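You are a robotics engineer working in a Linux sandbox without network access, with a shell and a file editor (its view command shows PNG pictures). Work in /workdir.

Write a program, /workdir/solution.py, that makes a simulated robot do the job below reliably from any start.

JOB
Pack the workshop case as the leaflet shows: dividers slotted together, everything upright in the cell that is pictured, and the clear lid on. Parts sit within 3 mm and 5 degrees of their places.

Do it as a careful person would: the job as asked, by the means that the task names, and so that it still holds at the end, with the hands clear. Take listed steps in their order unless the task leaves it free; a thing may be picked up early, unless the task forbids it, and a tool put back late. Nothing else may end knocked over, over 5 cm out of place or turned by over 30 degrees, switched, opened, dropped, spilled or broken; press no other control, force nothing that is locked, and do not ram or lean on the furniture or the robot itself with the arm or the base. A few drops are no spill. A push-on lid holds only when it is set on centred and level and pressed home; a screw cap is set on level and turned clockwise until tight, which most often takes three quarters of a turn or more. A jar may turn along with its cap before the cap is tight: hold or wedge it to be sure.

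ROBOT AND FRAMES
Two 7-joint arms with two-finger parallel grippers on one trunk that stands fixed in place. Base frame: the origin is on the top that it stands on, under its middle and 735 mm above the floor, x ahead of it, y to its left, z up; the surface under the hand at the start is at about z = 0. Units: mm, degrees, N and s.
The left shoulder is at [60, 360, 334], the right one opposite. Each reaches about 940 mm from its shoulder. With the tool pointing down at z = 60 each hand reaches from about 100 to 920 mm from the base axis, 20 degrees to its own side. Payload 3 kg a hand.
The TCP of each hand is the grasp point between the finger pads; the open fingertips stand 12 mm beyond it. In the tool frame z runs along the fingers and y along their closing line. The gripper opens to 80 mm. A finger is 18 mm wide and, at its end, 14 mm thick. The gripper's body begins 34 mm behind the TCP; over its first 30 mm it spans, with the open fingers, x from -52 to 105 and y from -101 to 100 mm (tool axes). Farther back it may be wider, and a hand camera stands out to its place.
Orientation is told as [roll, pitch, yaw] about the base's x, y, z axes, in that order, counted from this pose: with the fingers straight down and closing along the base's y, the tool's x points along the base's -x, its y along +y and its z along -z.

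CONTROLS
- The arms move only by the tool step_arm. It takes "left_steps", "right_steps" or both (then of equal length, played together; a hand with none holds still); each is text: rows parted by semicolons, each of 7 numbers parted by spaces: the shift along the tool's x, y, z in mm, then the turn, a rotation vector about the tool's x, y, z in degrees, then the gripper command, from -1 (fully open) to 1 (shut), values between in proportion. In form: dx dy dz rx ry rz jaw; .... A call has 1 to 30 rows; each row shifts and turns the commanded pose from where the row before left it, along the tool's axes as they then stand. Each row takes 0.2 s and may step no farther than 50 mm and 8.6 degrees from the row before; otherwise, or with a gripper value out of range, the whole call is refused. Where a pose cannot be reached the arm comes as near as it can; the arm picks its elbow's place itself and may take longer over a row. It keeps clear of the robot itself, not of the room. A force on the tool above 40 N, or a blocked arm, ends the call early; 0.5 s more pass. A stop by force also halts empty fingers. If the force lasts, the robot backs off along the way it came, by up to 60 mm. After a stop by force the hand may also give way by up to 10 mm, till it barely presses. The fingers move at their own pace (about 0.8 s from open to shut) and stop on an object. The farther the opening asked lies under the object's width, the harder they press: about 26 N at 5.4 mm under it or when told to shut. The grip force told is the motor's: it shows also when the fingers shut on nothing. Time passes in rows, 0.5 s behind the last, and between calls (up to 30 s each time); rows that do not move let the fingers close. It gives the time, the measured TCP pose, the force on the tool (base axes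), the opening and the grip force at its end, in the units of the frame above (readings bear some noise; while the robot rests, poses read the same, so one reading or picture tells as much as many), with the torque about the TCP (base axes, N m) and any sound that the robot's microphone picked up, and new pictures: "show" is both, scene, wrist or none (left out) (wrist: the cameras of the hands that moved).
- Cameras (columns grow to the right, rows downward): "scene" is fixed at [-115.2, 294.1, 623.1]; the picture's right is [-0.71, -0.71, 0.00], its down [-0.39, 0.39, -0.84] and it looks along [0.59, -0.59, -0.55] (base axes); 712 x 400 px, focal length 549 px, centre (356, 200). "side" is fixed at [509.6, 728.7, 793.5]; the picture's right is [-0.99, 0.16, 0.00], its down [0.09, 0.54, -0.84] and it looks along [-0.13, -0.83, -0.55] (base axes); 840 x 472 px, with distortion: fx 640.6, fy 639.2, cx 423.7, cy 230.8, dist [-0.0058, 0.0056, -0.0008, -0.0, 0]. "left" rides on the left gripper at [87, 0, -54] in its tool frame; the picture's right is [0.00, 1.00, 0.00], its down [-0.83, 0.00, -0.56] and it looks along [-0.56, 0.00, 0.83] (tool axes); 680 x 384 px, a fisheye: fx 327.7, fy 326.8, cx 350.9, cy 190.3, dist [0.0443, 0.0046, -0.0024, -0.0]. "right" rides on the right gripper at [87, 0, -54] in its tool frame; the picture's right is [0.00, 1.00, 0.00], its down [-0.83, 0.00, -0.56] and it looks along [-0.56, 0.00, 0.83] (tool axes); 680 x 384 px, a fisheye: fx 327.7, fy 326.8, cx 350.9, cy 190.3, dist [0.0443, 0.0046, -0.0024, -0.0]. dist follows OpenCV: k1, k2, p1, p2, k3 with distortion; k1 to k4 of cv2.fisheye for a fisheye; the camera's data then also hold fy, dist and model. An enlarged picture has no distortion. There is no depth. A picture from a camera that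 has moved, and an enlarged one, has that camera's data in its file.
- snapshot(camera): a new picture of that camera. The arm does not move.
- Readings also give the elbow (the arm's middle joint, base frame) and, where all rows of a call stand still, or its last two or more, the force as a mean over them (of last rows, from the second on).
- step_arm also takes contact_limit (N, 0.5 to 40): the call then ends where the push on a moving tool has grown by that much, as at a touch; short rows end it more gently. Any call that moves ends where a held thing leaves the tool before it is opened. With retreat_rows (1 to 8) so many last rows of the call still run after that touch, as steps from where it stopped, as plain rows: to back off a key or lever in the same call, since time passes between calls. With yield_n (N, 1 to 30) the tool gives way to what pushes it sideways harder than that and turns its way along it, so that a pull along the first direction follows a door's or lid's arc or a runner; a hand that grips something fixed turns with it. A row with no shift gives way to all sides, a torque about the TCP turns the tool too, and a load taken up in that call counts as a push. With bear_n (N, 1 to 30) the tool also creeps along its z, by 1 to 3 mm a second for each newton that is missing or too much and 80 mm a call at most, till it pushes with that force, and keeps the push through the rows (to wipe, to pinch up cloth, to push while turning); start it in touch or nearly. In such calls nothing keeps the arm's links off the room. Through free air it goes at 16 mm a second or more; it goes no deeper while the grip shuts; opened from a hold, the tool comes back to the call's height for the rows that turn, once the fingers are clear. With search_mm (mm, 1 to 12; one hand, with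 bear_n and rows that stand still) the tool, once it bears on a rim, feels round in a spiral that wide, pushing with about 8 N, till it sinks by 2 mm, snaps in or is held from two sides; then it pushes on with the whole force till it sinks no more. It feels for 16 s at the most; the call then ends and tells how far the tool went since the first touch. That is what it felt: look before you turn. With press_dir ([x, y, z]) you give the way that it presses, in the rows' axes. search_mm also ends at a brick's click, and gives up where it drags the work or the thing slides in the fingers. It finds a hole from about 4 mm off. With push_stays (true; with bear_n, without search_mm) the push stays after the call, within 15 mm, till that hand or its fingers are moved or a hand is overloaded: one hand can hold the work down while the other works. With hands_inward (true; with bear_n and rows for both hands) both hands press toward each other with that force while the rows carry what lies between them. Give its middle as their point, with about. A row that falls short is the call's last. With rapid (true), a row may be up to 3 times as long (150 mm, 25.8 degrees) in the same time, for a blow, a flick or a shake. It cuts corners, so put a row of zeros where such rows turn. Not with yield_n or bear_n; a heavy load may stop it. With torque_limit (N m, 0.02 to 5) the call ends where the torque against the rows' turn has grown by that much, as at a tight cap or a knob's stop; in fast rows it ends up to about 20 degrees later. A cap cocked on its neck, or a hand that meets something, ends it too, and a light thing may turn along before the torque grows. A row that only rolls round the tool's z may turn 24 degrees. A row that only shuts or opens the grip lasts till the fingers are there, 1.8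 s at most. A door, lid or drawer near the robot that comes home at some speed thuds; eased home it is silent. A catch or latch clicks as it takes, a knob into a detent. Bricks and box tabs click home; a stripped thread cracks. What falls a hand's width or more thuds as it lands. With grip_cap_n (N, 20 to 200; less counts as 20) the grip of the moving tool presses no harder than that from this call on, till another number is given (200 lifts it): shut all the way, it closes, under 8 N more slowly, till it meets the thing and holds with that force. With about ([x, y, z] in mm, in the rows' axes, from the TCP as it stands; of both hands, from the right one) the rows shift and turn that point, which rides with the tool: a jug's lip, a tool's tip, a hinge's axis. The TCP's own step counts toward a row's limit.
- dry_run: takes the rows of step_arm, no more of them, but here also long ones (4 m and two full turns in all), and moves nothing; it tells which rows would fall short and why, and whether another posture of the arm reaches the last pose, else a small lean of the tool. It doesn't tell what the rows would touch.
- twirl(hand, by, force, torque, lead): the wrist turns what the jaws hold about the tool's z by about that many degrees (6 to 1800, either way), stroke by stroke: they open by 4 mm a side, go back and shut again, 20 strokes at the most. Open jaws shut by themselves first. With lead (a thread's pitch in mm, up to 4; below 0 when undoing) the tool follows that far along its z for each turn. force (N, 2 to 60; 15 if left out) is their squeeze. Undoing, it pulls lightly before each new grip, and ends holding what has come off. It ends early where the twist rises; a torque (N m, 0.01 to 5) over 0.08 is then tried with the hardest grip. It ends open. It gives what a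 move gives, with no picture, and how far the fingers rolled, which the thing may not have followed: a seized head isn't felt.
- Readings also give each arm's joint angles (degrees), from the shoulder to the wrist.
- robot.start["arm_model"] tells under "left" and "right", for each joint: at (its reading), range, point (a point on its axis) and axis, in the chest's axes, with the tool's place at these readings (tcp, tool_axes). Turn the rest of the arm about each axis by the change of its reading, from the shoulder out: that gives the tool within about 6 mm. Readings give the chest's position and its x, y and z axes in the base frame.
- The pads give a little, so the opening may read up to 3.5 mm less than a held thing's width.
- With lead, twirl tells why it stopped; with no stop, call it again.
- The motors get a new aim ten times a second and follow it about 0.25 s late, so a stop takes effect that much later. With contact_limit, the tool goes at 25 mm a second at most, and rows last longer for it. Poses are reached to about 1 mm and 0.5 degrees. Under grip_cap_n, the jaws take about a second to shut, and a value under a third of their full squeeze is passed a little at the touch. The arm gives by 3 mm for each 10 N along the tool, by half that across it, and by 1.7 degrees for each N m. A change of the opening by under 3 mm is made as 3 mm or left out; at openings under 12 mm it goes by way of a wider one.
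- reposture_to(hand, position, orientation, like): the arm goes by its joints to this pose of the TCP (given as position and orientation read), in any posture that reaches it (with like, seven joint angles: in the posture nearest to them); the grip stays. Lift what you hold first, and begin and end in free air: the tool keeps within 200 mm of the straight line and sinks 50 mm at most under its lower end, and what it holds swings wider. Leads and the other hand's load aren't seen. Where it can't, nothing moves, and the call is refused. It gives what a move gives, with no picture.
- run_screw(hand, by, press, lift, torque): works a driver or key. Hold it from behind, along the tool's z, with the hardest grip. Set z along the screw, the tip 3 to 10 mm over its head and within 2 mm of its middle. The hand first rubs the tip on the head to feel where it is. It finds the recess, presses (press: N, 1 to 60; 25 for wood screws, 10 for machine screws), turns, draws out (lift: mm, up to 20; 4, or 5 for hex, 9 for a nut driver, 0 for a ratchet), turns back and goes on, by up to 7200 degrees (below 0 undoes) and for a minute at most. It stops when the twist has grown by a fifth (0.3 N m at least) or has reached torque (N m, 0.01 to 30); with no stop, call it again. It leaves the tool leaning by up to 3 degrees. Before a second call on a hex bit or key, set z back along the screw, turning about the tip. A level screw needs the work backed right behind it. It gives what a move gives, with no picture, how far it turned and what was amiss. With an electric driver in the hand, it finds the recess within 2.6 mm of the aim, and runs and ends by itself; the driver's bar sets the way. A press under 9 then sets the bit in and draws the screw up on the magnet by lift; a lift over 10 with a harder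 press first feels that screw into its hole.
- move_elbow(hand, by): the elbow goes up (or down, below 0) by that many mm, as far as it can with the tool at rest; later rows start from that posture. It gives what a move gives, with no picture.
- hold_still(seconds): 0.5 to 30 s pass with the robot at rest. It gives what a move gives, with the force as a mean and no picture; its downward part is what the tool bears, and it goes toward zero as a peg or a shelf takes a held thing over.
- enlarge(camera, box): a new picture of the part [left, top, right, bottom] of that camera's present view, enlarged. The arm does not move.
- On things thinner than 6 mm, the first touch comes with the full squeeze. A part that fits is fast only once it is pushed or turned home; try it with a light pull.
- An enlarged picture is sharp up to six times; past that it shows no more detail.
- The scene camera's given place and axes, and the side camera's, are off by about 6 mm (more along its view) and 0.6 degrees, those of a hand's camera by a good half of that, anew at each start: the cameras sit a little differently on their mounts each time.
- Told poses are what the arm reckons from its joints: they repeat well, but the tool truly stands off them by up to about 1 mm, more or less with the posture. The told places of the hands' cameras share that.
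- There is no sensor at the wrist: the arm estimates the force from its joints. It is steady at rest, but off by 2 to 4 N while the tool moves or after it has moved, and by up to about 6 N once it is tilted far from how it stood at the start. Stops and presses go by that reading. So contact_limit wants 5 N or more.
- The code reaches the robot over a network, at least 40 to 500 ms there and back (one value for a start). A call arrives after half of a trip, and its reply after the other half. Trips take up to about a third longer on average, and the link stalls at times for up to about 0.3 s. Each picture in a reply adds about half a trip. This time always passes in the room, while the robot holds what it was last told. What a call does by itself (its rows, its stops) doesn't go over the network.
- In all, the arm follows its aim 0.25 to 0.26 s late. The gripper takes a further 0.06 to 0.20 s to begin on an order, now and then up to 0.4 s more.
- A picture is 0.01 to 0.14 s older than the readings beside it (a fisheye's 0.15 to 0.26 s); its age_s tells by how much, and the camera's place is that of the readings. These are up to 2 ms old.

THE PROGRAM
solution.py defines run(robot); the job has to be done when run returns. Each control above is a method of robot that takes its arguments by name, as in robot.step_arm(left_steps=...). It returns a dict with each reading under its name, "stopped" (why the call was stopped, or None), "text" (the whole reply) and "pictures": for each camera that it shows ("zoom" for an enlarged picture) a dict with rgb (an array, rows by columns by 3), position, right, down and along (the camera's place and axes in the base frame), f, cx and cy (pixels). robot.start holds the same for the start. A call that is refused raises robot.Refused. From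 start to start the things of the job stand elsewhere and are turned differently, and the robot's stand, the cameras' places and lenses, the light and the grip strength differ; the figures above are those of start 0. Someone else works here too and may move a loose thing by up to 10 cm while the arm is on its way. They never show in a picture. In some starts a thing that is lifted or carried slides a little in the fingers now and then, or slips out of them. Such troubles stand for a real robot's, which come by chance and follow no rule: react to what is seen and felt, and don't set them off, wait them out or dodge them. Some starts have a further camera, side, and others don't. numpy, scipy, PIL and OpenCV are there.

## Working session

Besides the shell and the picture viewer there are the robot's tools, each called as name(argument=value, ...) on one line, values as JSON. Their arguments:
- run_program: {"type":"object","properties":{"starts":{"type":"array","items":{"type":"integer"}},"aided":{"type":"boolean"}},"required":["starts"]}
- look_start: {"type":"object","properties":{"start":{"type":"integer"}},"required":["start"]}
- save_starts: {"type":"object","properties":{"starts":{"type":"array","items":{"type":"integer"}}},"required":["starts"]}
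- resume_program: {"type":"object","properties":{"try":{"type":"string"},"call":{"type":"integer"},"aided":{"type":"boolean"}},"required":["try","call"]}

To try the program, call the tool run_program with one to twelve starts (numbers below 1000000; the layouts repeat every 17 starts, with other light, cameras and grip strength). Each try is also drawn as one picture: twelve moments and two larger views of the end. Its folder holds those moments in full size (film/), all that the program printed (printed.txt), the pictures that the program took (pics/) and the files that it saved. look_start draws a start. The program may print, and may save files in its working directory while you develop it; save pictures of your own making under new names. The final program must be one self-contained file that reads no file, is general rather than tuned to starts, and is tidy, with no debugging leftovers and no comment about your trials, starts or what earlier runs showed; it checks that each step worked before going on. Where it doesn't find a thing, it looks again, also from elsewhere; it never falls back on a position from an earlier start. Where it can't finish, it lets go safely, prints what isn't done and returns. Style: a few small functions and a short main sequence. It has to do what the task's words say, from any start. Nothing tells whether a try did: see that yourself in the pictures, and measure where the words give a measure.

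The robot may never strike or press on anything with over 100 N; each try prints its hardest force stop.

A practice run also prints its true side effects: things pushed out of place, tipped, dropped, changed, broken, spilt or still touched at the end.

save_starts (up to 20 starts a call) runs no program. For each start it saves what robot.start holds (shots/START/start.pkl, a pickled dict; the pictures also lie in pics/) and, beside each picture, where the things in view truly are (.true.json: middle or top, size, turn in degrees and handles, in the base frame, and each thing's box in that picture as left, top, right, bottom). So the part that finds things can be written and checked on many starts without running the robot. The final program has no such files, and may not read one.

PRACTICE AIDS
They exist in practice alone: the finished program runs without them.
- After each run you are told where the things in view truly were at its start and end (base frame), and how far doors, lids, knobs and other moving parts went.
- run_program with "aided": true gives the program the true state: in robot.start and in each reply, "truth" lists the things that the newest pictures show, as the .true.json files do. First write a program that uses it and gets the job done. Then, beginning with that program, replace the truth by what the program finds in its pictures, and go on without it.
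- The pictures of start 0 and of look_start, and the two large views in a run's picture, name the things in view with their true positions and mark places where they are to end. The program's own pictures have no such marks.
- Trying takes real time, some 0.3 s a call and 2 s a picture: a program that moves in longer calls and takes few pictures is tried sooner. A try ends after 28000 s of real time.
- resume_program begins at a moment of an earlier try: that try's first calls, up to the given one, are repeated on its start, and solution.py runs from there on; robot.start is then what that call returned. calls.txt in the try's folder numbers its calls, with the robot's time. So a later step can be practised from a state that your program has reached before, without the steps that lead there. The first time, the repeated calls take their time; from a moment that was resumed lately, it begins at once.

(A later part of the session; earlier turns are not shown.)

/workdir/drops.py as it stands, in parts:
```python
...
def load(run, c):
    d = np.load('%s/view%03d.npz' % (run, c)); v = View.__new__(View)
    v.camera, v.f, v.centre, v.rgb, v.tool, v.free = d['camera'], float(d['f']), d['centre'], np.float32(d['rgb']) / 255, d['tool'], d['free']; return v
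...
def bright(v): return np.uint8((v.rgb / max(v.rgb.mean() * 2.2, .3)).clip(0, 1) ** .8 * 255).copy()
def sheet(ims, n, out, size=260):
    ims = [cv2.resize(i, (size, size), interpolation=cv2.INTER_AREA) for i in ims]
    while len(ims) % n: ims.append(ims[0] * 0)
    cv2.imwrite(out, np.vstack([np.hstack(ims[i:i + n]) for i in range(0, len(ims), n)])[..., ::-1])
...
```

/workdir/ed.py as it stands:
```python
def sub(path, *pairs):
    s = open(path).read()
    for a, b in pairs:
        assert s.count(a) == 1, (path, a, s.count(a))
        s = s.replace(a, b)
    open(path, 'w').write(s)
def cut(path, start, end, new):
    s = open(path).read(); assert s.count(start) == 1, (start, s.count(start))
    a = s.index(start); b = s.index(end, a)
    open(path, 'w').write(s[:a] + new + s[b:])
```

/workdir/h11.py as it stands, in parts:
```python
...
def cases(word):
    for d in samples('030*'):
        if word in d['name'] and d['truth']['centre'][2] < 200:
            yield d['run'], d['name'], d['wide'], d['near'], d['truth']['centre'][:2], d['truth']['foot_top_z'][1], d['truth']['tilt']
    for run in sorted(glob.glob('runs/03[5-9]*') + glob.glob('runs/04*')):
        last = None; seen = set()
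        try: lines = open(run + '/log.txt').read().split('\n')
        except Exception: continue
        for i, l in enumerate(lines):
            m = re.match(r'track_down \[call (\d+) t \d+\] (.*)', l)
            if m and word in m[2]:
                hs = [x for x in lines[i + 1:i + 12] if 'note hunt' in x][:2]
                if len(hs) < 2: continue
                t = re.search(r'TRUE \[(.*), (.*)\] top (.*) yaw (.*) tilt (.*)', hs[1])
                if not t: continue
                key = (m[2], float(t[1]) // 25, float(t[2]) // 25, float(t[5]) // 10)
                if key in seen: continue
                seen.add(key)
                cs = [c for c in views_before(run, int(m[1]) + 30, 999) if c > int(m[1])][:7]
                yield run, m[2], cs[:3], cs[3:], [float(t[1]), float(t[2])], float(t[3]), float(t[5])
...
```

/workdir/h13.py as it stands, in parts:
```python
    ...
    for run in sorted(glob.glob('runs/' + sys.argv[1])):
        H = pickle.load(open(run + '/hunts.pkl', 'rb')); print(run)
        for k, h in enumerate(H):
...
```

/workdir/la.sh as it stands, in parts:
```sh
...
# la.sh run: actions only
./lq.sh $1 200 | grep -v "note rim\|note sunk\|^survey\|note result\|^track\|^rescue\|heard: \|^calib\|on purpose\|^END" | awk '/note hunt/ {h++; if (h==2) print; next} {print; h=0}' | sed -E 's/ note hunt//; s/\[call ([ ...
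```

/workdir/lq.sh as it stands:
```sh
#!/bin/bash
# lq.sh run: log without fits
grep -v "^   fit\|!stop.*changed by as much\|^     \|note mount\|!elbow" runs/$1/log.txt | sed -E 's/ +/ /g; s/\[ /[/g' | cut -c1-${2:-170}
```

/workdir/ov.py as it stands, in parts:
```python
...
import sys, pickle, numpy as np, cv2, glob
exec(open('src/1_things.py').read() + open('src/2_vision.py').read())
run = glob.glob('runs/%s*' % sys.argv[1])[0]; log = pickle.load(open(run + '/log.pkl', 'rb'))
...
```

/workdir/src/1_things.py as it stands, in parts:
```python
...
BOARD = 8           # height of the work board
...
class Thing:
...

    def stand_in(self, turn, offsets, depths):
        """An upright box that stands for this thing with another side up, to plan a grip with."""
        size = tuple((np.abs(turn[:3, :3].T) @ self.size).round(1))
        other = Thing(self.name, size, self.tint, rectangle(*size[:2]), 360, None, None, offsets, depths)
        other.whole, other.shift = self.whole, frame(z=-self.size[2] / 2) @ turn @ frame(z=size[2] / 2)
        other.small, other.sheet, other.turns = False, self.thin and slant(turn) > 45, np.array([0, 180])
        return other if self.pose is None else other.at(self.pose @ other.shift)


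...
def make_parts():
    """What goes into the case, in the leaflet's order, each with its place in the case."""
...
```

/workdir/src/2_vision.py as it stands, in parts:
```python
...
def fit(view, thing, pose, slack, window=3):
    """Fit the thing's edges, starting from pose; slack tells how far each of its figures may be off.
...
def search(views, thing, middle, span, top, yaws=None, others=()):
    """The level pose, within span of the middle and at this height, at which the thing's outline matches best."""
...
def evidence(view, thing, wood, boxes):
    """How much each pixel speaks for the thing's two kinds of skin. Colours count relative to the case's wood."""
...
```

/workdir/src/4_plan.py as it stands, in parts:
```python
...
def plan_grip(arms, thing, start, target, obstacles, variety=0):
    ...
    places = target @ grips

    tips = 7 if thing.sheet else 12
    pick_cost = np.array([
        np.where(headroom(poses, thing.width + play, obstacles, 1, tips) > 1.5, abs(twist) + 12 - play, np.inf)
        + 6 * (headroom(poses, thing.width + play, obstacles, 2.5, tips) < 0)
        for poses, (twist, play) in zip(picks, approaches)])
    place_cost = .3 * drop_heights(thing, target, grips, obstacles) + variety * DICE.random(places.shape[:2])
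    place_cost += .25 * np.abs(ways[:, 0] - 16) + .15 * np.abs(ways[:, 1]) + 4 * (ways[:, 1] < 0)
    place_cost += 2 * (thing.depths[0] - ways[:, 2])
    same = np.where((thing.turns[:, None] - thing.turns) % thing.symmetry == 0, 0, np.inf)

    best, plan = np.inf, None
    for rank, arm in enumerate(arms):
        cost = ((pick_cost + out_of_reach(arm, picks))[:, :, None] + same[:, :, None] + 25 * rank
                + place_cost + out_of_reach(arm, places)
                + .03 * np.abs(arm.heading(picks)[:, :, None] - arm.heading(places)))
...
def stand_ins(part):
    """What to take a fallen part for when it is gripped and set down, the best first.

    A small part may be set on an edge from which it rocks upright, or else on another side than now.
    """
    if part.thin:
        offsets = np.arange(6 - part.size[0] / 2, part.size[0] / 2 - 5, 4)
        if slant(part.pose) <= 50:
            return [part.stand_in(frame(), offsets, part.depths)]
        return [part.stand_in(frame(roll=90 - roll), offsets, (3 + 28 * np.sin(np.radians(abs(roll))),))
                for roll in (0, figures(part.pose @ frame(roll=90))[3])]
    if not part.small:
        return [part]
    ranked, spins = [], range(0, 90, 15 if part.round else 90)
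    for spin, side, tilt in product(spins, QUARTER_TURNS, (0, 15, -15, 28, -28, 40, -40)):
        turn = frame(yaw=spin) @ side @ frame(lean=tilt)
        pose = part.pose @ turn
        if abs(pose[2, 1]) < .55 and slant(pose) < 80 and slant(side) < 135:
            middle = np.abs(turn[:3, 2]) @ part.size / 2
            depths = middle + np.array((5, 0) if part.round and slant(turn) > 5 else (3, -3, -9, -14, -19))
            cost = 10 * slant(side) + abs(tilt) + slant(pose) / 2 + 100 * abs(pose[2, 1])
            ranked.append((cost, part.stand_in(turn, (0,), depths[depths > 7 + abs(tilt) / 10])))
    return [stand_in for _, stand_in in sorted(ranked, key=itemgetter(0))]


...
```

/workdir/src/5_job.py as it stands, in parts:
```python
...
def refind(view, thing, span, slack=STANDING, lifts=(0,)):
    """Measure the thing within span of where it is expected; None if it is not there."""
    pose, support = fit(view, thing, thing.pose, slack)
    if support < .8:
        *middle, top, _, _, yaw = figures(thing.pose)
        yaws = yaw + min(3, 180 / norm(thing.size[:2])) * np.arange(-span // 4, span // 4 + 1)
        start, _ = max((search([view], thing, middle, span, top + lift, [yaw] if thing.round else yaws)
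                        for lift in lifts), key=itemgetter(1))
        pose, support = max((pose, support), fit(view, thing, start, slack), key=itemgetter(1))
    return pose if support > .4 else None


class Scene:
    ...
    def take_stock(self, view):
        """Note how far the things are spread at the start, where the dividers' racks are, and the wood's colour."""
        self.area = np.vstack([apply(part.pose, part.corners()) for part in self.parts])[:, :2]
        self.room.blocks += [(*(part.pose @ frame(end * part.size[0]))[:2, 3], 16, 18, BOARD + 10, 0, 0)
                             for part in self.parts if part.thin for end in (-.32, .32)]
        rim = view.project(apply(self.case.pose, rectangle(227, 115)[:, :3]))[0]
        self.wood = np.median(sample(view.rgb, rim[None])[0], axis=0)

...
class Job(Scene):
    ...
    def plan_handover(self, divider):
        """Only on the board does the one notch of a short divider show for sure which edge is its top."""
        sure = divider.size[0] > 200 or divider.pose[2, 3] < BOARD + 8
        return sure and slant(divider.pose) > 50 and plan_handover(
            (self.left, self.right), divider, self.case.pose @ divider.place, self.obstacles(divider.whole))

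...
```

```bash
cd /workdir && for r in 038_start12 038_start14 038_start8; do echo == $r; awk '/^pick.*short divider/ {p=1} /^pick.*pink/ {exit} p' runs/$r/log.txt | grep -v "fit.* case \|changed by as much\|^     \|^survey" | sed -E 's/ +/ /g; s/short divider/sd/g; s/ d \[[^]]*\]//; s/\[ /[/g' | cut -c1-150 | head -${N:-42}; done; cat v/mc5.txt | cut -c1-250
```

```text
== 038_start12
pick [call 66 t 148] sd right yaw -0 lean 24 off [-28. 0. -1.38] twist 0 gap 15
 fit 70 sd [456.87 -154.51 35.62 0. 0.04 -0.22] sup 1.00 score 0.00 TRUE [457.0, -155.0] top 36.0 yaw 0.0 tilt 0
put_in [call 76 t 173] right sd gap 2.5 yaw -0 drop 0.0
 fit 80 sd [307.47 -313.84 99.97 -0.09 0.34 -0.31] sup 0.62 score 0.00 TRUE [308.0, -314.0] top 101.0 yaw 0.0 tilt 1
 fit 80 sd [301.32 -315.8 100.04 -0. 0. -3.01] sup 0.37 score 0.26 TRUE [308.0, -314.0] top 101.0 yaw 0.0 tilt 1
 fit 85 sd [305.55 -312.01 78.13 -0. -0.37 -0.16] sup 0.65 score 0.00 TRUE [306.0, -313.0] top 79.0 yaw 0.0 tilt 1
 fit 85 sd [295.8 -311.95 78.07 -0. -0.01 -0.03] sup 0.77 score 0.21 TRUE [306.0, -313.0] top 79.0 yaw 0.0 tilt 1
 note rim [0.17 -2.36 26.46 -0.08 0.1 -0.13]
 note sunk 15.5
 note sunk 15.8
 fit 103 sd [305.28 -313.57 99.99 0.28 -0.02 -0.6 ] sup 0.58 score 0.00 TRUE [318.0, -314.0] top 100.0 yaw 0.0 tilt 0
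 fit 103 sd [305.25 -313.49 100.12 -0. -0. -0.44] sup 0.61 score 0.24 TRUE [318.0, -314.0] top 100.0 yaw 0.0 tilt 0
 fit 108 sd [307.4 -313.58 77.87 -0. -0.01 -0.61] sup 0.33 score 0.00 TRUE [319.0, -314.0] top 78.0 yaw 0.0 tilt 0
 fit 108 sd [296.55 -313.46 77.9 -0. -0.01 -0.65] sup 0.64 score 0.27 TRUE [319.0, -314.0] top 78.0 yaw 0.0 tilt 0
 note rim [0.56 -2.13 27.57 -0.02 -0.04 0.13]
 note sunk 13.5
 note sunk 13.2
 fit 126 sd [309.26 -313.47 100.14 0.28 -0. -0.05] sup 0.57 score 0.00 TRUE [330.0, -314.0] top 100.0 yaw 0.0 tilt 0
 fit 126 sd [311.54 -313.44 100.01 0. -0.01 0.02] sup 0.57 score 0.25 TRUE [330.0, -314.0] top 100.0 yaw 0.0 tilt 0
 fit 131 sd [311.82 -314.07 79.1 0. 0.01 -0.84] sup 0.50 score 0.00 TRUE [328.0, -315.0] top 79.0 yaw -1.0 tilt 0
 fit 131 sd [302.96 -315.49 79. -0. 0. -5.06] sup 0.26 score 0.28 TRUE [328.0, -315.0] top 79.0 yaw -1.0 tilt 0
 note rim [-0.04 -2.28 27.52 -0.05 -0.08 -0.03]
 note sunk 15.0
 note sunk 14.6
set_down [call 143 t 321] right sd gap 2.5
 TROUBLE call 149 the sd does not go in
pick [call 160 t 350] sd right yaw -0 lean 24 off [-28. 0. -1.38] twist 0 gap 15
 fit 163 sd [322.08 -154.64 35.55 0. -0.04 -0.19] sup 1.00 score 0.00 TRUE [322.0, -155.0] top 36.0 yaw 0.0 tilt 0
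put_in [call 169 t 374] right sd gap 2.4 yaw -1 drop 0.0
 fit 173 sd [310.22 -313.19 99.31 -0.09 0.36 -1.18] sup 0.48 score 0.00 TRUE [310.0, -313.0] top 100.0 yaw 0.0 tilt 0
 fit 173 sd [304.16 -312.52 99.24 0. -0.01 -0.04] sup 0.66 score 0.25 TRUE [310.0, -313.0] top 100.0 yaw 0.0 tilt 0
 fit 178 sd [310.61 -313.98 78.73 0.36 -0.2 -1.34] sup 0.67 score 0.00 TRUE [316.0, -315.0] top 80.0 yaw -1.0 tilt 0
 fit 178 sd [298.43 -314.06 78.59 -0. -0.01 -1.85] sup 0.54 score 0.27 TRUE [316.0, -315.0] top 80.0 yaw -1.0 tilt 0
 note rim [0.1 -2.27 26.75 0.15 -0.11 0.16]
 note sunk 18.0
 note sunk 17.4
 fit 196 sd [311.58 -314.08 99.45 0. -0. -1.12] sup 0.69 score 0.00 TRUE [317.0, -314.0] top 99.0 yaw -1.0 tilt 0
 fit 196 sd [307.7 -313.77 99.36 0. -0.01 -0.72] sup 0.72 score 0.26 TRUE [317.0, -314.0] top 99.0 yaw -1.0 tilt 0
 fit 201 sd [310.82 -315.13 78.25 0.46 -0.12 -1.21] sup 0.75 score 0.00 TRUE [320.0, -316.0] top 79.0 yaw -1.0 tilt 0
 fit 201 sd [310.77 -315.07 78.56 -0. -0. -1.18] sup 0.81 score 0.27 TRUE [320.0, -316.0] top 79.0 yaw -1.0 tilt 0
 note rim [0.59 -2.38 27.55 0.06 -0.01 -0.1 ]
 note sunk 6.9
== 038_start14
pick [call 66 t 135] sd right yaw -0 lean 24 off [-28. 0. -1.38] twist 0 gap 15
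 fit 70 sd [321.92 -154.82 35.55 0. 0.04 -0.09] sup 1.00 score 0.00 TRUE [322.0, -155.0] top 36.0 yaw 0.0 tilt 0
put_in [call 76 t 157] right sd gap 2.7 yaw 0 drop 0.0
 fit 80 sd [306.56 -313.79 99.84 0. 0.02 0.23] sup 0.59 score 0.00 TRUE [307.0, -314.0] top 100.0 yaw 0.0 tilt 0
 fit 80 sd [299.83 -313.6 99.79 -0. 0. 0.61] sup 0.62 score 0.25 TRUE [307.0, -314.0] top 100.0 yaw 0.0 tilt 0
 fit 85 sd [307.42 -314.49 77.5 0.37 0.3 -0.26] sup 0.42 score 0.00 TRUE [314.0, -316.0] top 78.0 yaw -1.0 tilt 0
 fit 85 sd [294.34 -313.11 77.4 0. -0.01 1.87] sup 0.37 score 0.27 TRUE [314.0, -316.0] top 78.0 yaw -1.0 tilt 0
 note rim [-0.25 -2. 27.56 -0.02 -0.04 -0. ]
 note sunk 17.9
 note sunk 18.2
 fit 103 sd [307.14 -314.29 98.97 0.18 0.29 -0.44] sup 0.65 score 0.00 TRUE [315.0, -315.0] top 100.0 yaw -1.0 tilt 0
 fit 103 sd [302.97 -312.67 99.1 -0. -0.01 1.65] sup 0.42 score 0.26 TRUE [315.0, -315.0] top 100.0 yaw -1.0 tilt 0
 fit 108 sd [307.97 -315.58 78.48 0.18 -0.41 -0.37] sup 0.67 score 0.00 TRUE [315.0, -316.0] top 79.0 yaw 0.0 tilt 0
 fit 108 sd [304.67 -315.6 78.5 0. -0.01 -0.39] sup 0.42 score 0.24 TRUE [315.0, -316.0] top 79.0 yaw 0.0 tilt 0
 note rim [-0.11 -2.91 27.52 0.02 -0.37 -0.04]
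 note sunk 17.0
 note sunk 16.7
 fit 126 sd [307.91 -316.02 99.72 0.09 -0.01 -0.59] sup 0.42 score 0.00 TRUE [316.0, -317.0] top 100.0 yaw -1.0 tilt 0
 fit 126 sd [301.97 -315.29 99.75 -0. -0. 0.42] sup 0.53 score 0.25 TRUE [316.0, -317.0] top 100.0 yaw -1.0 tilt 0
 fit 131 sd [307.76 -316.04 77.1 -0. -0.01 -0.64] sup 0.72 score 0.00 TRUE [323.0, -317.0] top 77.0 yaw -1.0 tilt 0
 fit 131 sd [296.62 -317.58 77.04 -0. 0. -4.79] sup 0.28 score 0.25 TRUE [323.0, -317.0] top 77.0 yaw -1.0 tilt 0
 note rim [0.1 -2.23 27.75 0.1 -0.24 0.35]
 note sunk 16.0
 note sunk 16.1
set_down [call 143 t 290] right sd gap 2.7
 TROUBLE call 149 the sd does not go in
pick [call 160 t 315] sd right yaw -0 lean 24 off [-28. 0. -1.38] twist 0 gap 15
 fit 163 sd [457.24 -154.84 35.39 0.01 0.16 -0.09] sup 1.00 score 0.00 TRUE [457.0, -155.0] top 36.0 yaw 0.0 tilt 0
put_in [call 169 t 337] right sd gap 2.7 yaw -1 drop 0.0
 fit 173 sd [310.49 -316.65 99.97 0.28 0.36 -1.42] sup 0.47 score 0.00 TRUE [311.0, -316.0] top 101.0 yaw 0.0 tilt 0
 fit 173 sd [303.4 -315.36 100.03 0. 0. 0.13] sup 0.65 score 0.25 TRUE [311.0, -316.0] top 101.0 yaw 0.0 tilt 0
 fit 178 sd [309.69 -318.35 78.15 -0. -0. -1.31] sup 0.68 score 0.00 TRUE [317.0, -319.0] top 79.0 yaw -1.0 tilt 0
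 fit 178 sd [309.6 -316.35 78.52 0. 0.02 1.34] sup 0.47 score 0.26 TRUE [317.0, -319.0] top 79.0 yaw -1.0 tilt 0
 note rim [0.86 -2.99 26.78 -0.09 0.07 -0.12]
 note sunk 17.3
 note sunk 17.1
 fit 196 sd [310.64 -317.36 99.75 -0. -0.01 -0.76] sup 0.67 score 0.00 TRUE [318.0, -318.0] top 100.0 yaw -1.0 tilt 0
 fit 196 sd [306.14 -316.92 100.05 0. 0.01 -0.04] sup 0.58 score 0.25 TRUE [318.0, -318.0] top 100.0 yaw -1.0 tilt 0
 fit 201 sd [310.79 -317.26 78.24 0.37 -0.02 -0.57] sup 0.66 score 0.00 TRUE [319.0, -318.0] top 78.0 yaw -1.0 tilt 0
 fit 201 sd [308.08 -319.92 78.4 0. 0. -4.22] sup 0.41 score 0.25 TRUE [319.0, -318.0] top 78.0 yaw -1.0 tilt 0
 note rim [0.4 -2.57 27.58 -0.05 0.04 -0.03]
 note sunk 17.1
== 038_start8
pick [call 84 t 140] sd right yaw -0 lean 24 off [-28. 0. -1.38] twist 0 gap 15
 !elbow call 87 reposture_to [-12.0, -325.9, 651.1] [-25.6, -28.8, -0.7, 129.8, -0.5, 78.8, -26.2]
 fit 90 sd [457.86 -154.59 35.57 0. 0.07 -0.04] sup 1.00 score 0.00 TRUE [457.0, -155.0] top 36.0 yaw 0.0 tilt 0
put_in [call 96 t 168] right sd gap 2.4 yaw 0 drop 0.0
 fit 100 sd [306.43 -313.17 99.16 -0.09 -0.13 1.11] sup 0.52 score 0.00 TRUE [306.0, -314.0] top 100.0 yaw 1.0 tilt 0
 fit 100 sd [299.36 -315.9 99.16 0. 0. -2.41] sup 0.44 score 0.23 TRUE [306.0, -314.0] top 100.0 yaw 1.0 tilt 0
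 fit 105 sd [307.76 -313.31 78.46 0.19 0.27 0.15] sup 0.57 score 0.00 TRUE [307.0, -314.0] top 79.0 yaw 0.0 tilt 0
 fit 105 sd [300.83 -313.32 78.38 -0. -0.01 0.15] sup 0.59 score 0.23 TRUE [307.0, -314.0] top 79.0 yaw 0.0 tilt 0
 note rim [-0.1 -2.68 27.1 0.3 -0.01 0.34]
 note sunk 17.0
 note sunk 17.1
 fit 123 sd [307.95 -314.56 100.2 -0. 0.01 0.1 ] sup 0.50 score 0.00 TRUE [314.0, -315.0] top 100.0 yaw 0.0 tilt 0
 fit 123 sd [297.68 -316.61 100.26 -0. 0.01 -3.42] sup 0.38 score 0.24 TRUE [314.0, -315.0] top 100.0 yaw 0.0 tilt 0
 fit 128 sd [308.75 -314.54 78.62 0.09 0.2 0.03] sup 0.59 score 0.00 TRUE [315.0, -315.0] top 79.0 yaw 0.0 tilt 0
 fit 128 sd [296.85 -316.33 78.54 -0. -0.01 -3.27] sup 0.38 score 0.29 TRUE [315.0, -315.0] top 79.0 yaw 0.0 tilt 0
 note rim [-0.37 -2.54 27.62 -0.01 -0.04 -0.04]
 note sunk 16.9
 note sunk 17.0
 fit 146 sd [309.1 -314.85 100.5 -0.18 0.4 0.07] sup 0.58 score 0.00 TRUE [316.0, -316.0] top 100.0 yaw 0.0 tilt 0
 fit 146 sd [298.88 -317. 100.56 -0. 0.01 -3.59] sup 0.36 score 0.26 TRUE [316.0, -316.0] top 100.0 yaw 0.0 tilt 0
 fit 151 sd [312.49 -314.43 78.05 0.27 -0.08 -0.43] sup 0.80 score 0.00 TRUE [317.0, -315.0] top 77.0 yaw -1.0 tilt 1
 note rim [-0.65 -2.43 28.21 -0.1 -0.02 0.21]
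 note sunk 18.3
 note sunk 18.2
set_down [call 163 t 289] right sd gap 2.4
 TROUBLE call 166 something is in the way where the sd was to stand
put_in [call 177 t 308] right sd gap 2.4 yaw -1 drop 0.0
 fit 181 sd [313.66 -315.55 100.96 -0.18 0.25 -0.86] sup 0.68 score 0.00 TRUE [318.0, -317.0] top 120.0 yaw -1.0 tilt 14
 fit 181 sd [299.58 -316.93 100.76 -0. 0. -5.12] sup 0.10 score 0.25 TRUE [318.0, -317.0] top 120.0 yaw -1.0 tilt 14
 fit 186 sd [310.32 -315.29 77.96 0.09 0.04 -0.4 ] sup 0.75 score 0.00 TRUE [314.0, -316.0] top 97.0 yaw 0.0 tilt 14
 fit 186 sd [300.59 -314.63 77.9 0. -0.01 0.93] sup 0.46 score 0.26 TRUE [314.0, -316.0] top 97.0 yaw 0.0 tilt 14
 note rim [0.11 -2.4 24.71 -0.01 -0.12 -0.07]
 note sunk 14.6
 note sunk 14.9
 fit 204 sd [313.43 -314.85 100.15 0. 0.02 -0.03] sup 0.67 score 0.00 TRUE [315.0, -316.0] top 100.0 yaw 0.0 tilt 0
 fit 204 sd [299.28 -317.14 99.87 -0. -0.01 -3.78] sup 0.39 score 0.24 TRUE [315.0, -316.0] top 100.0 yaw 0.0 tilt 0
 fit 209 sd [314.11 -315.41 78.68 0. 0.24 -0.51] sup 0.60 score 0.00 TRUE [314.0, -316.0] top 78.0 yaw -1.0 tilt 0
 fit 209 sd [306.75 -318. 78.3 0. -0.01 -3.95] sup 0.42 score 0.26 TRUE [314.0, -316.0] top 78.0 yaw -1.0 tilt 0
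 note rim [-0.17 -2.34 28.47 0.14 -0.06 -0.07]
 note sunk 18.3
 note sunk 18.8
 fit 227 sd [312.66 -315.81 100.36 0. 0.02 -0.24] sup 0.44 score 0.00 TRUE [312.0, -317.0] top 100.0 yaw -1.0 tilt 0
1 L 0 False ['<case to [ 286. -300.  -86.]>'] ['short d r ψ0 θ28→4 d0', 'magnet  r ψ-45 θ28→ASIDE[ 245. -463.]', 'FAIL s place\nno grip brings the short divider to its place\nno grip brings the short divider to its place\n'] 119s
3 L 1 False ['<case to [ 221. -324.  -93.]>'] ['green r r ψ46 θ52→46 d13', '<case to [ 221. -324.  -93.]>', 'FAIL brings the lid to its place\nno grip brings the lid to its place\nno grip brings the lid to its place\n'] 101s
6 L 0 False ['<case to [ 299. -299.  -89.]>→-269 d0'] ['short d r ψ0 θ24→1 d0', 'magnet  r ψ-45 θ28→ASIDE[ 233. -463.]', 'FAIL s place\nno grip brings the short divider to its place\nno grip brings the short divider to its place\n'] 86s
15 L 0 False ['<case to [ 284. -288.  -87.]>'] ['<case to [ 284. -288.  -87.]>', 'DIVIDER DOWN', 'FAIL case moved\n'] 0s
16 L 0 False ['<case to [ 269. -396.  -91.]>'] ['<case to [ 269. -396.  -91.]>', 'DIVIDER DOWN', 'FAIL case moved\n'] 0s
27 L 1 False ['<case to [ 238. -325.  -86.]>→ASIDE[ 423. -554.]'] ['magnet  r ψ-14 θ40→-11 d3', 'green r r ψ46 θ52→49 d13', 'FAIL brings the lid to its place\nno grip brings the lid to its place\nno grip brings the lid to its place\n'] 89s
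40 L 0 True ['<case to [ 264. -387.  -90.]>'] ['magnet  r ψ0 θ24→0 d0', 'green r r ψ60 θ36→30 d6', 'lid l ψ-270 θ24→-270 d0'] 31s
45 L 5 True ['<timer to [ 301. -634.  -96.]>'] ['magnet  r ψ1 θ24→1 d0', 'green r r ψ61 θ52→61 d13', 'lid l ψ-269 θ20→-269 d0'] 77s
52 L 4 False ['<case to [ 242. -383.  -90.]>→-30 d6'] ['green r r ψ47 θ44', '<case to [ 242. -383.  -90.]>→-30 d6', 'FAIL brings the lid to its place\nno grip brings the lid to its place\nno grip brings the lid to its place\n'] 97s
78 L 0 False ['<case to [ 288. -395.  -88.]>'] ['<case to [ 288. -395.  -88.]>', 'DIVIDER DOWN', 'FAIL case moved\n'] 0s
80 L 0 False ['<case to [ 285. -390.  -88.]>'] ['<case to [ 285. -390.  -88.]>', 'DIVIDER DOWN', 'FAIL case moved\n'] 0s
87 L 3 False ['<case to [ 256. -356.  -88.]>'] ['green r r ψ62 θ40→47 d5', '<case to [ 256. -356.  -88.]>', 'FAIL brings the lid to its place\nno grip brings the lid to its place\nno grip brings the lid to its place\n'] 103s
94 L 0 True ['<case to [ 280. -358.  -89.]>'] ['magnet  r ψ0 θ28→1 d0', 'green r r ψ60 θ36→31 d6', 'lid l ψ-270 θ24→-269 d0'] 27s
96 L 4 False ['<case to [ 248. -374.  -87.]>→ASIDE[ 287. -555.]'] ['green r r ψ-103 θ0→ASIDE[ 203. -627.]', 'green r r ψ48 θ48→33 d10', 'FAIL brings the lid to its place\nno grip brings the lid to its place\nno grip brings the lid to its place\n'] 78
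99 L 1 True ['<case to [ 241. -383.  -90.]>→-0 d0'] ['magnet  r ψ-14 θ28→-15 d0', 'green r r ψ46 θ52→45 d13', 'lid l ψ-269 θ24→-270 d0'] 33s
104 L 3 True ['<case to [ 268. -391.  -90.]>'] ['magnet  r ψ2 θ24→0 d0', 'green r r ψ62 θ40→45 d5', 'lid l ψ-268 θ20→-270 d0'] 32s
111 L 0 True ['<case to [ 300. -457.  -90.]>→0 d18'] ['green r r ψ-105 θ0→ASIDE[ 377. -631.]', 'green r r ψ90 θ32→30 d6', 'lid l ψ-270 θ28→-270 d0'] 28s
116 L 1 False ['<case to [ 240. -376.  -90.]>'] ['green r r ψ46 θ52→46 d13', '<case to [ 240. -376.  -90.]>', 'FAIL brings the lid to its place\nno grip brings the lid to its place\nno grip brings the lid to its place\n'] 83s
119 L 1 True ['<timer to [ 228. -541.  -78.]>'] ['magnet  r ψ-14 θ28→-14 d0', 'green r r ψ46 θ52→46 d13', 'lid l ψ-269 θ16→-269 d0'] 28s
bad 12
```

```bash
cd /workdir && for r in runs/02[5-9]* runs/03[0-8]*; do [ -f $r/log.txt ] && echo "$(basename $r): $(grep '^pick.*short divider.*gap 15' $r/log.txt | sed -E 's/.*lean ([0-9]+) off \[ *([-0-9]+).*/\2\/\1/' | tr '\n' ' ')"; done | awk 'NF>1' | paste - - - | cut -c1-160; diff <(sed -n '/^def refind/,/^class/p' src_v2/*job.py) <(sed -n '/^def refind/,/^class/p' src/5_job.py); diff <(sed -n '/def sight/,/def put_in/p' src_v2/*job.py) <(sed -n '/def sight/,/def put_in/p' src/5_job.py)
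```

```text
025_start0: 24/16 24/16 24/16 	025_start1: 30/16 24/20 24/16 	025_start4: 24/16 24/16 24/16 
025_start5: 24/16 24/16 24/16 	027_start1: 30/16 24/20 30/16 	027_start11: 24/16 24/16 24/16 
027_start14: 24/16 24/16 24/16 	027_start15: 24/16 24/16 24/16 	027_start16: 24/16 24/16 24/16 
027_start6: 24/16 24/16 24/16 	027_start7: 24/16 24/16 24/16 	027_start8: 24/16 24/16 24/16 
028_start1: 24/16 24/16 24/16 	028_start11: 24/16 	028_start28: 24/16 24/16 24/16 24/16 24/16 24/16 24/16 24/16 
028_start7: 24/16 24/16 24/16 	029_start12: 24/16 -24/16 24/16 	029_start14: 24/16 24/16 
029_start2: 24/16 24/16 24/16 	029_start6: 24/16 24/16 24/16 	029_start9: 24/16 24/16 24/16 
030_start10: 24/16 24/16 24/16 	030_start13: 24/16 24/16 24/16 	030_start16: 24/16 24/16 24/16 
030_start3: 24/16 24/16 24/16 	032_start0: -28/24 -28/24 -28/24 	032_start6: -28/24 
032_start7: -28/24 -28/24 -28/24 -24/16 	033_start1: 24/28 24/28 	033_start3: 24/36 24/28 24/28 
033_start4: 24/28 24/28 24/36 	033_start8: 24/24 24/24 24/24 	033_start9: -28/24 -28/24 24/28 
035_start10: -28/24 -28/24 -28/24 -28/24 	035_start2: 24/28 24/36 24/28 	035_start5: 24/28 24/36 24/36 
036_start11: 24/28 	036_start15: -28/24 24/28 	036_start5: 24/28 24/28 
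037_start11: -28/24 -28/28 -28/24 -28/24 	037_start13: -28/24 	037_start15: 24/28 -28/32 24/28 
037_start5: 24/36 24/28 24/36 24/28 24/28 	038_start12: -28/24 -28/24 -28/24 24/20 28/24 28/20 	038_start14: -28/24 -28/24 -28/24 -24/20 28/24 -30/16 28/20 -24/
038_start3: 24/28 24/28 24/36 	038_start8: -28/24 -28/24 -28/20 	
7,8d6
<         if not arm.holds():
<             raise Trouble(f'the {part.name} has left the hand')
```

```bash
cd /workdir && cat > st1.py <<'EOF'
import pickle, glob, re, numpy as np, collections
S = collections.defaultdict(list)
for run in sorted(glob.glob('runs/02[5-9]*') + glob.glob('runs/0[3-9]*')):
    try: L = pickle.load(open(run + '/log.pkl', 'rb'))
    except Exception: continue
    for a, b in zip(L, L[1:]):
        if b.get('score', 0) > 0 and a['call'] == b['call'] and a['name'] == b['name'] and b.get('true'):
            t = re.search(r'TRUE \[(.*), (.*)\] top', b['true']); t = np.array([float(t[1]), float(t[2])])
            ea, eb = (np.linalg.norm(x['pose'][:2, 3] - t) for x in (a, b))
            kind = b['name'].split()[-1] + ' ' + str(b['slack'][0])
            if b['support'] > max(a['support'], .4): S[kind].append((round(b['score'], 2), eb < 3, ea < 3))
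for k, v in sorted(S.items()):
    good = sorted(s for s, e, _ in v if e); need = sorted(s for s, e, d in v if e and not d); bad = sorted(s for s, e, _ in v if not e)
    print(k, 'good', len(good), np.round(good[:4], 2), 'needed', len(need), np.round(need[:4], 2), 'bad', len(bad), np.round(bad[-5:], 2))
EOF
python3 st1.py
```

```text
case 4.0 good 44 [0.2  0.26 0.42 0.52] needed 34 [0.56 0.58 0.63 0.64] bad 0 []
case 5 good 24 [0.73 0.74 0.74 0.74] needed 5 [0.73 0.74 0.78 0.81] bad 72 [0.81 0.81 0.82 0.82 0.82]
cube 2 good 19 [0.39 0.5  0.5  0.5 ] needed 0 [] bad 3 [0.4  0.72 0.74]
cube 4.0 good 9 [0.73 0.8  0.81 0.81] needed 0 [] bad 4 [0.5  0.52 0.53 0.56]
divider 1.5 good 48 [0.3  0.34 0.36 0.36] needed 3 [0.37 0.38 0.45] bad 28 [0.29 0.29 0.3  0.33 0.34]
divider 4.0 good 29 [0.84 0.85 0.86 0.86] needed 29 [0.84 0.85 0.86 0.86] bad 2 [0.37 0.47]
lid 1.5 good 4 [0.39 0.46 0.51 0.52] needed 0 [] bad 0 []
lid 2 good 1 [0.6] needed 0 [] bad 0 []
lid 4.0 good 4 [0.58 0.62 0.63 0.63] needed 0 [] bad 0 []
roll 2 good 1 [0.75] needed 0 [] bad 0 []
roll 4.0 good 2 [0.88 0.89] needed 0 [] bad 0 []
timer 4.0 good 1 [0.47] needed 0 [] bad 0 []
tub 2 good 9 [0.53 0.59 0.59 0.61] needed 0 [] bad 0 []
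tub 4.0 good 4 [0.91 0.91 0.91 0.92] needed 0 [] bad 0 []
```

```bash
cd /workdir && python3 - <<'EOF'
from ed import *
sub('src/5_job.py',
("16, 18, BOARD + 10, 0, 0)", "16, 18, BOARD + 8, 0, 0)"),
("""        start, _ = max((search([view], thing, middle, span, top + lift, [yaw] if thing.round else yaws)
                        for lift in lifts), key=itemgetter(1))
        pose, support = max((pose, support), fit(view, thing, start, slack), key=itemgetter(1))
""", """        start, score = max((search([view], thing, middle, span, top + lift, [yaw] if thing.round else yaws)
                            for lift in lifts), key=itemgetter(1))
        if score > .35:
            pose, support = max((pose, support), fit(view, thing, start, slack), key=itemgetter(1))
"""))
sub('src/4_plan.py', ("+ 4 * (ways[:, 1] < 0)", "+ (4 + 10 * thing.thin) * (ways[:, 1] < 0)"),
("""            middle = np.abs(turn[:3, 2]) @ part.size / 2
            depths = middle + np.array(""", """            depths = part.extent(turn)[2] / 2 + np.array("""))
sub('src/1_things.py',
('''    def stand_in(self, turn, offsets, depths):
''', '''    def extent(self, turn):
        """Its size along the axes of a frame that is turned against it."""
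        axes = np.abs(turn[:3, :3].T)
        if self.round:
            axes[:, :2] = norm(axes[:, :2], axis=1, keepdims=True) / 2
        return (axes @ self.size).round(1)

    def stand_in(self, turn, offsets, depths):
'''),
("size = tuple((np.abs(turn[:3, :3].T) @ self.size).round(1))", "size = self.extent(turn)"))
EOF
for r in 038_start3 038_start12 038_start14 038_start8; do echo == $r; ./lq.sh $r 170 | awk '/DROP/ {p=1} p' | grep -v "^survey\|^rescue\|^track\|note result\|note left\|heard\|on purpose" | sed -E 's/note hunt//; s/\[call ([0-9]+) t [0-9]+\]/@\1/; s/ twist 0//; s/\.([0-9])[0-9]/.\1/g' | cut -c1-140 | head -${N:-34}; done
```

```text
== 038_start3
DROP pin tub 4 7 14
  pin tub [268.2 -268.6 31.3 -168.7 73.0 103.2] 0.1 True TRUE [470.0, -535.0] top 53.0 yaw -70.0 tilt 180
 TROUBLE call 320 the pin tub is not where it was looked for
  pin tub [268.5 -269.6 31.8 -116.7 48.6 161.6 ] 0.1 True TRUE [470.0, -535.0] top 53.0 yaw -70.0 tilt 180
 TROUBLE call 340 the pin tub is not where it was looked for
  pin tub [264.2 -268.2 31.5 -177.4 75.2 94.0] 0.1 True TRUE [470.0, -535.0] top 53.0 yaw -70.0 tilt 180
 TROUBLE call 360 the pin tub is not where it was looked for
  pin tub [268.0 -269.5 34.6 -107.0 6.2 179.8] 0.1 True TRUE [470.0, -535.0] top 53.0 yaw -70.0 tilt 180
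 TROUBLE call 380 the pin tub is not where it was looked for
GAVE UP pin tub
END t 625.1 calls 394 real 696
== 038_start12
DROP pin tub 5 8 14
  pin tub [399.1 -507.6 46.2 59.8 44.5 96.5] 0.5 True TRUE [381.0, -518.0] top 77.0 yaw -73.0 tilt 69
  pin tub [399. -506.8 45.5 -57.0 -44.4 -86.9] 0.5 True TRUE [381.0, -518.0] top 77.0 yaw -73.0 tilt 69
nudge @610 pin tub
  pin tub [393.9 -516.7 32.9 -88.4 81.3 -80.5] 0.2 True TRUE [373.0, -519.0] top 68.0 yaw -84.0 tilt 89
 TROUBLE call 624 the pin tub is not where it was looked for
  pin tub [394.1 -516.1 34.8 -89.3 -46.5 -81.6] 0.2 True TRUE [373.0, -519.0] top 68.0 yaw -84.0 tilt 89
 TROUBLE call 644 the pin tub is not where it was looked for
  pin tub [394.9 -516.6 33.4 -85.7 -50.3 -86.4] 0.2 True TRUE [373.0, -519.0] top 68.0 yaw -84.0 tilt 89
 TROUBLE call 664 the pin tub is not where it was looked for
  pin tub [393.8 -516.6 33.0 88.4 -72.9 98.1] 0.2 True TRUE [373.0, -519.0] top 68.0 yaw -84.0 tilt 89
 TROUBLE call 684 the pin tub is not where it was looked for
GAVE UP pin tub
END t 1444.3 calls 698 real 1864
== 038_start14
DROP pin tub 6 9 14
  pin tub [352.8 -463.4 104.0 0. 0. -72.2] 0.9 True TRUE [353.0, -463.0] top 105.0 yaw -106.0 tilt 0
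  pin tub [352.1 -461.8 104.7 0. 0. 101.6] 0.9 True TRUE [353.0, -463.0] top 105.0 yaw -106.0 tilt 0
pick @682 pin tub right yaw -78 lean 20 off [0. 0. -11.1] gap 62.0
set_down @689 right pin tub gap 48.6
  pin tub [253.7 -535.1 53. 0. 0. 128.1] 0.6 True TRUE [257.0, -536.0] top 53.0 yaw -121.0 tilt 0
  pin tub [254.9 -535.2 53. 0. 0. 93.3] 0.9 True TRUE [257.0, -536.0] top 53.0 yaw -121.0 tilt 0
pick @716 pin tub right yaw -57 lean 20 off [0. 0. 0.3] gap 62
put_in @725 right pin tub gap 48.3 yaw -18 drop 0.0
PACKED pin tub
pick @743 timer right yaw -0 lean 24 off [0. 0. 2.6] gap 62
put_in @752 right timer gap 49.8 yaw -3 drop 18.3
DROP timer 4 7 10
  timer [257.4 -456.0 42.0 91.4 -34.9 -95.9] 1.3 True TRUE [281.0, -458.0] top 86.0 yaw -93.0 tilt 90
  timer [260.1 -456.7 48.2 93.3 47.3 -91.1] 1.2 True TRUE [281.0, -458.0] top 86.0 yaw -93.0 tilt 90
pick @791 timer left yaw -274 lean 16 off [0. 0. 2.4] gap 52.0
set_down @799 left timer gap 39.5
  timer [274.5 -191.9 38.0 -93.1 13.8 -2.4] 0.3 True TRUE [277.0, -212.0] top 58.0 yaw -20.0 tilt 90
  timer [277.4 -192.0 33.2 -91.8 0.7 -2.0] 0.6 True TRUE [277.0, -212.0] top 58.0 yaw -20.0 tilt 90
pick @827 timer right yaw -92 lean 48 off [0. 0. -14.0] gap 62.0
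set_down @834 right timer gap 50.2
  timer [468.1 -669.1 72.2 -62.4 -30.0 165.0] 0.3 True TRUE [282.0, -205.0] top 48.0 yaw -94.0 tilt 180
  timer [445.2 -640.5 41.3 -135.1 -38.8 30.5] 0.6 True TRUE [282.0, -205.0] top 48.0 yaw -94.0 tilt 180
nudge @864 timer
  timer [260.8 -202.5 37.3 -92. -13.1 82.9] 0.5 True TRUE [282.0, -205.0] top 48.0 yaw -94.0 tilt 180
  timer [280.8 -204.5 8.6 179.1 -0.7 -93.9 ] 0.7 True TRUE [282.0, -205.0] top 48.0 yaw -94.0 tilt 180
pick @890 timer left yaw -4 lean 52 off [0. 0. -0.8] gap 62.0
set_down @898 left timer gap 49.8
  timer [260.3 -675.3 80.5 -68.5 28.8 -169.3] 0.5 True TRUE [252.0, -211.0] top 58.0 yaw -94.0 tilt 90
  timer [259.1 -639.6 44.0 -130.9 35.9 -27.4] 0.4 True TRUE [252.0, -211.0] top 58.0 yaw -94.0 tilt 90
nudge @926 timer
 TROUBLE call 926 the timer lies where the hands do not get at it
  timer [267.1 -640.3 49.7 -146.6 45.5 -49.3 ] 0.3 True TRUE [252.0, -211.0] top 58.0 yaw -94.0 tilt 90
  timer [277.0 -675.8 72.3 70.6 38.1 -13.0] 0.5 True TRUE [252.0, -211.0] top 58.0 yaw -94.0 tilt 90
== 038_start8
DROP pin tub 8 11 14
  pin tub [316.5 -376.6 105.2 0. 0. -89.0] 1.0 True TRUE [317.0, -377.0] top 105.0 yaw -135.0 tilt 0
  pin tub [317.0 -376.7 104.6 0. 0. 168.0] 0.9 True TRUE [317.0, -377.0] top 105.0 yaw -135.0 tilt 0
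pick @492 pin tub right yaw -12 lean 16 off [0. 0. -11.4] gap 62.0
set_down @499 right pin tub gap 49.1
  pin tub [257.4 -533.4 53. 0. 0. 133.3] 0.7 True TRUE [258.0, -534.0] top 53.0 yaw 146.0 tilt 0
  pin tub [258.1 -533.3 53. 0. 0. 91.1] 1.0 True TRUE [258.0, -534.0] top 53.0 yaw 146.0 tilt 0
pick @526 pin tub right yaw -59 lean 20 off [0. 0. 0.3] gap 62
put_in @535 right pin tub gap 48.1 yaw -1 drop 0.0
PACKED pin tub
pick @553 timer right yaw 0 lean 24 off [0. 0. 2.6] gap 62
put_in @562 right timer gap 49.1 yaw -1 drop 17.8
DROP timer 3 6 10
  timer [306.8 -541.4 36.4 -102.7 79.4 164.3] 0.6 True TRUE [311.0, -522.0] top 58.0 yaw -2.0 tilt 90
  timer [310.9 -539.8 32.3 -180. -85.4 -91.5] 0.8 True TRUE [311.0, -522.0] top 58.0 yaw -2.0 tilt 90
pick @601 timer right yaw 88 lean 44 off [0. 0. -17.5] gap 62.0
set_down @608 right timer gap 50.2
  timer [313.6 -545.6 48. 0. 0. -89.2] 0.8 True TRUE [314.0, -547.0] top 48.0 yaw 179.0 tilt 0
  timer [314.2 -545.2 48. 0. 0. 178.6] 0.9 True TRUE [314.0, -547.0] top 48.0 yaw 179.0 tilt 0
pick @637 timer right yaw -91 lean 20 off [0. 8. 2.3] gap 62
put_in @646 right timer gap 49.4 yaw -1 drop 18.4
PACKED timer
pick @664 red roll right yaw -30 lean 24 off [0. 0. 6.6] gap 62
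put_in @673 right red roll gap 48.3 yaw -31 drop 27.1
DROP red roll 6 9 10
  red roll [340.8 -289.3 52.2 13.2 29.9 15.3] 0.6 True TRUE [302.0, -429.0] top 90.0 yaw -93.0 tilt 37
  red roll [338.7 -291.7 60.0 0. 0. -89.2] 0.5 True TRUE [302.0, -429.0] top 90.0 yaw -93.0 tilt 37
pick @712 red roll right yaw -134 lean 32 off [0. 0. -16.2] gap 82.7
GAVE UP red roll
END t 1181.7 calls 719 real 1519
```

```bash
cd /workdir && cat > h14.py <<'EOF'
"""h14.py run:k:view[:e] ... show hunt views (with evidence if e)"""
from h13 import *
ims = []
for a in sys.argv[1:]:
    run, k, vs, *e = a.split(':'); run = 'runs/' + run; h = pickle.load(open(run + '/hunts.pkl', 'rb'))[int(k)]
    part = make_parts()[h['index']]
    for i in vs:
        v = load(run, h['calls'][int(i)]); im = bright(v)
        cv2.putText(im, '%s:%s:%s' % (run[9:], k, i), (5, 30), 0, 1, (255, 255, 0), 2); ims.append(im)
        if e:
            m = evidence(v, part, h['wood'], h['boxes']); ims.append(np.uint8(np.dstack([m[..., 0] > .5, m[..., 1] > .5, m[..., 0] == 0]) * 200))
sheet(ims, 4 if len(ims) > 6 else 3 if len(ims) > 4 else 2, 'v/a.png', 400 if len(ims) > 6 else 480)
EOF
python3 h14.py 038_start3:0:0 038_start12:2:0 038_start12:1:02 038_start14:14:02:e 038_start8:10:1:e 038_start14:10:2:e
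```

```text
Traceback (most recent call last):
  File "/workdir/h14.py", line 5, in <module>
    run, k, vs, *e = a.split(':'); run = 'runs/' + run; h = pickle.load(open(run + '/hunts.pkl', 'rb'))[int(k)]
                                                            ~~~~~~~~~~~~~~~~~~~~~~~~~~~~~~~~~~~~~~~~~~~^^^^^^^^
IndexError: list index out of range
```

View /workdir/v/a.png

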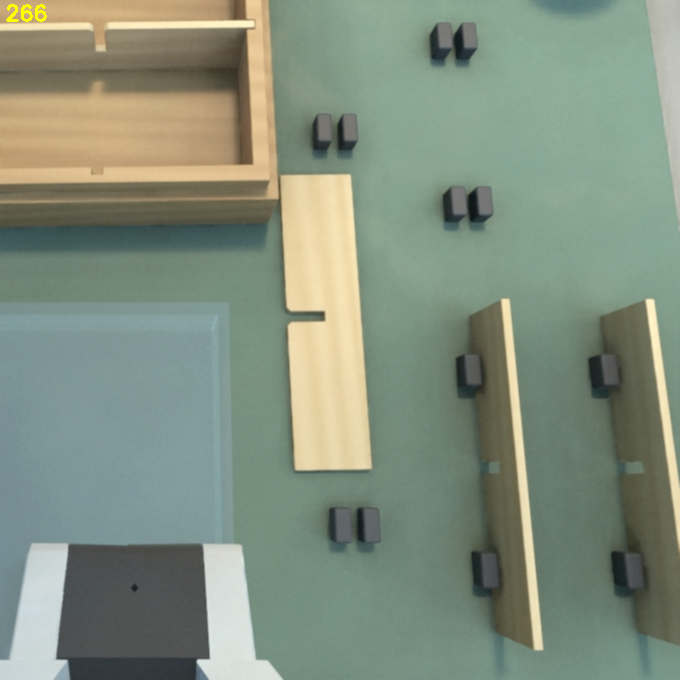

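```bash
cd /workdir && python3 - <<'EOF'
import pickle
for r in ('038_start3','038_start12','038_start14','038_start8'):
    H=pickle.load(open('runs/%s/hunts.pkl'%r,'rb')); print(r,[(k,h['index'],h['calls'][0]) for k,h in enumerate(H)])
EOF
```

```text
038_start3 [(0, 8, 314), (1, 8, 334), (2, 8, 354), (3, 8, 374)]
038_start12 [(0, 8, 592), (1, 8, 601), (2, 8, 618), (3, 8, 638), (4, 8, 658), (5, 8, 678)]
038_start14 [(0, 8, 664), (1, 8, 673), (2, 8, 698), (3, 8, 707), (4, 9, 773), (5, 9, 782), (6, 9, 809), (7, 9, 818), (8, 9, 846), (9, 9, 855), (10, 9, 872), (11, 9, 881), (12, 9, 908), (13, 9, 917), (14, 9, 940), (15, 9, 949), (16, 9, 972), (17, 9, 981), (18, 9, 998), (19, 9, 1018), (20, 9, 1027), (21, 9, 1044), (22, 9, 1053)]
038_start8 [(0, 8, 474), (1, 8, 483), (2, 8, 508), (3, 8, 517), (4, 9, 583), (5, 9, 592), (6, 9, 619), (7, 9, 628), (8, 10, 694), (9, 10, 703)]
```

```bash
cd /workdir && python3 h14.py 038_start3:0:0 038_start12:2:0 038_start12:1:02 038_start14:12:02:e 038_start8:8:1:e 038_start14:7:0:e
```

```text
(no output)
```

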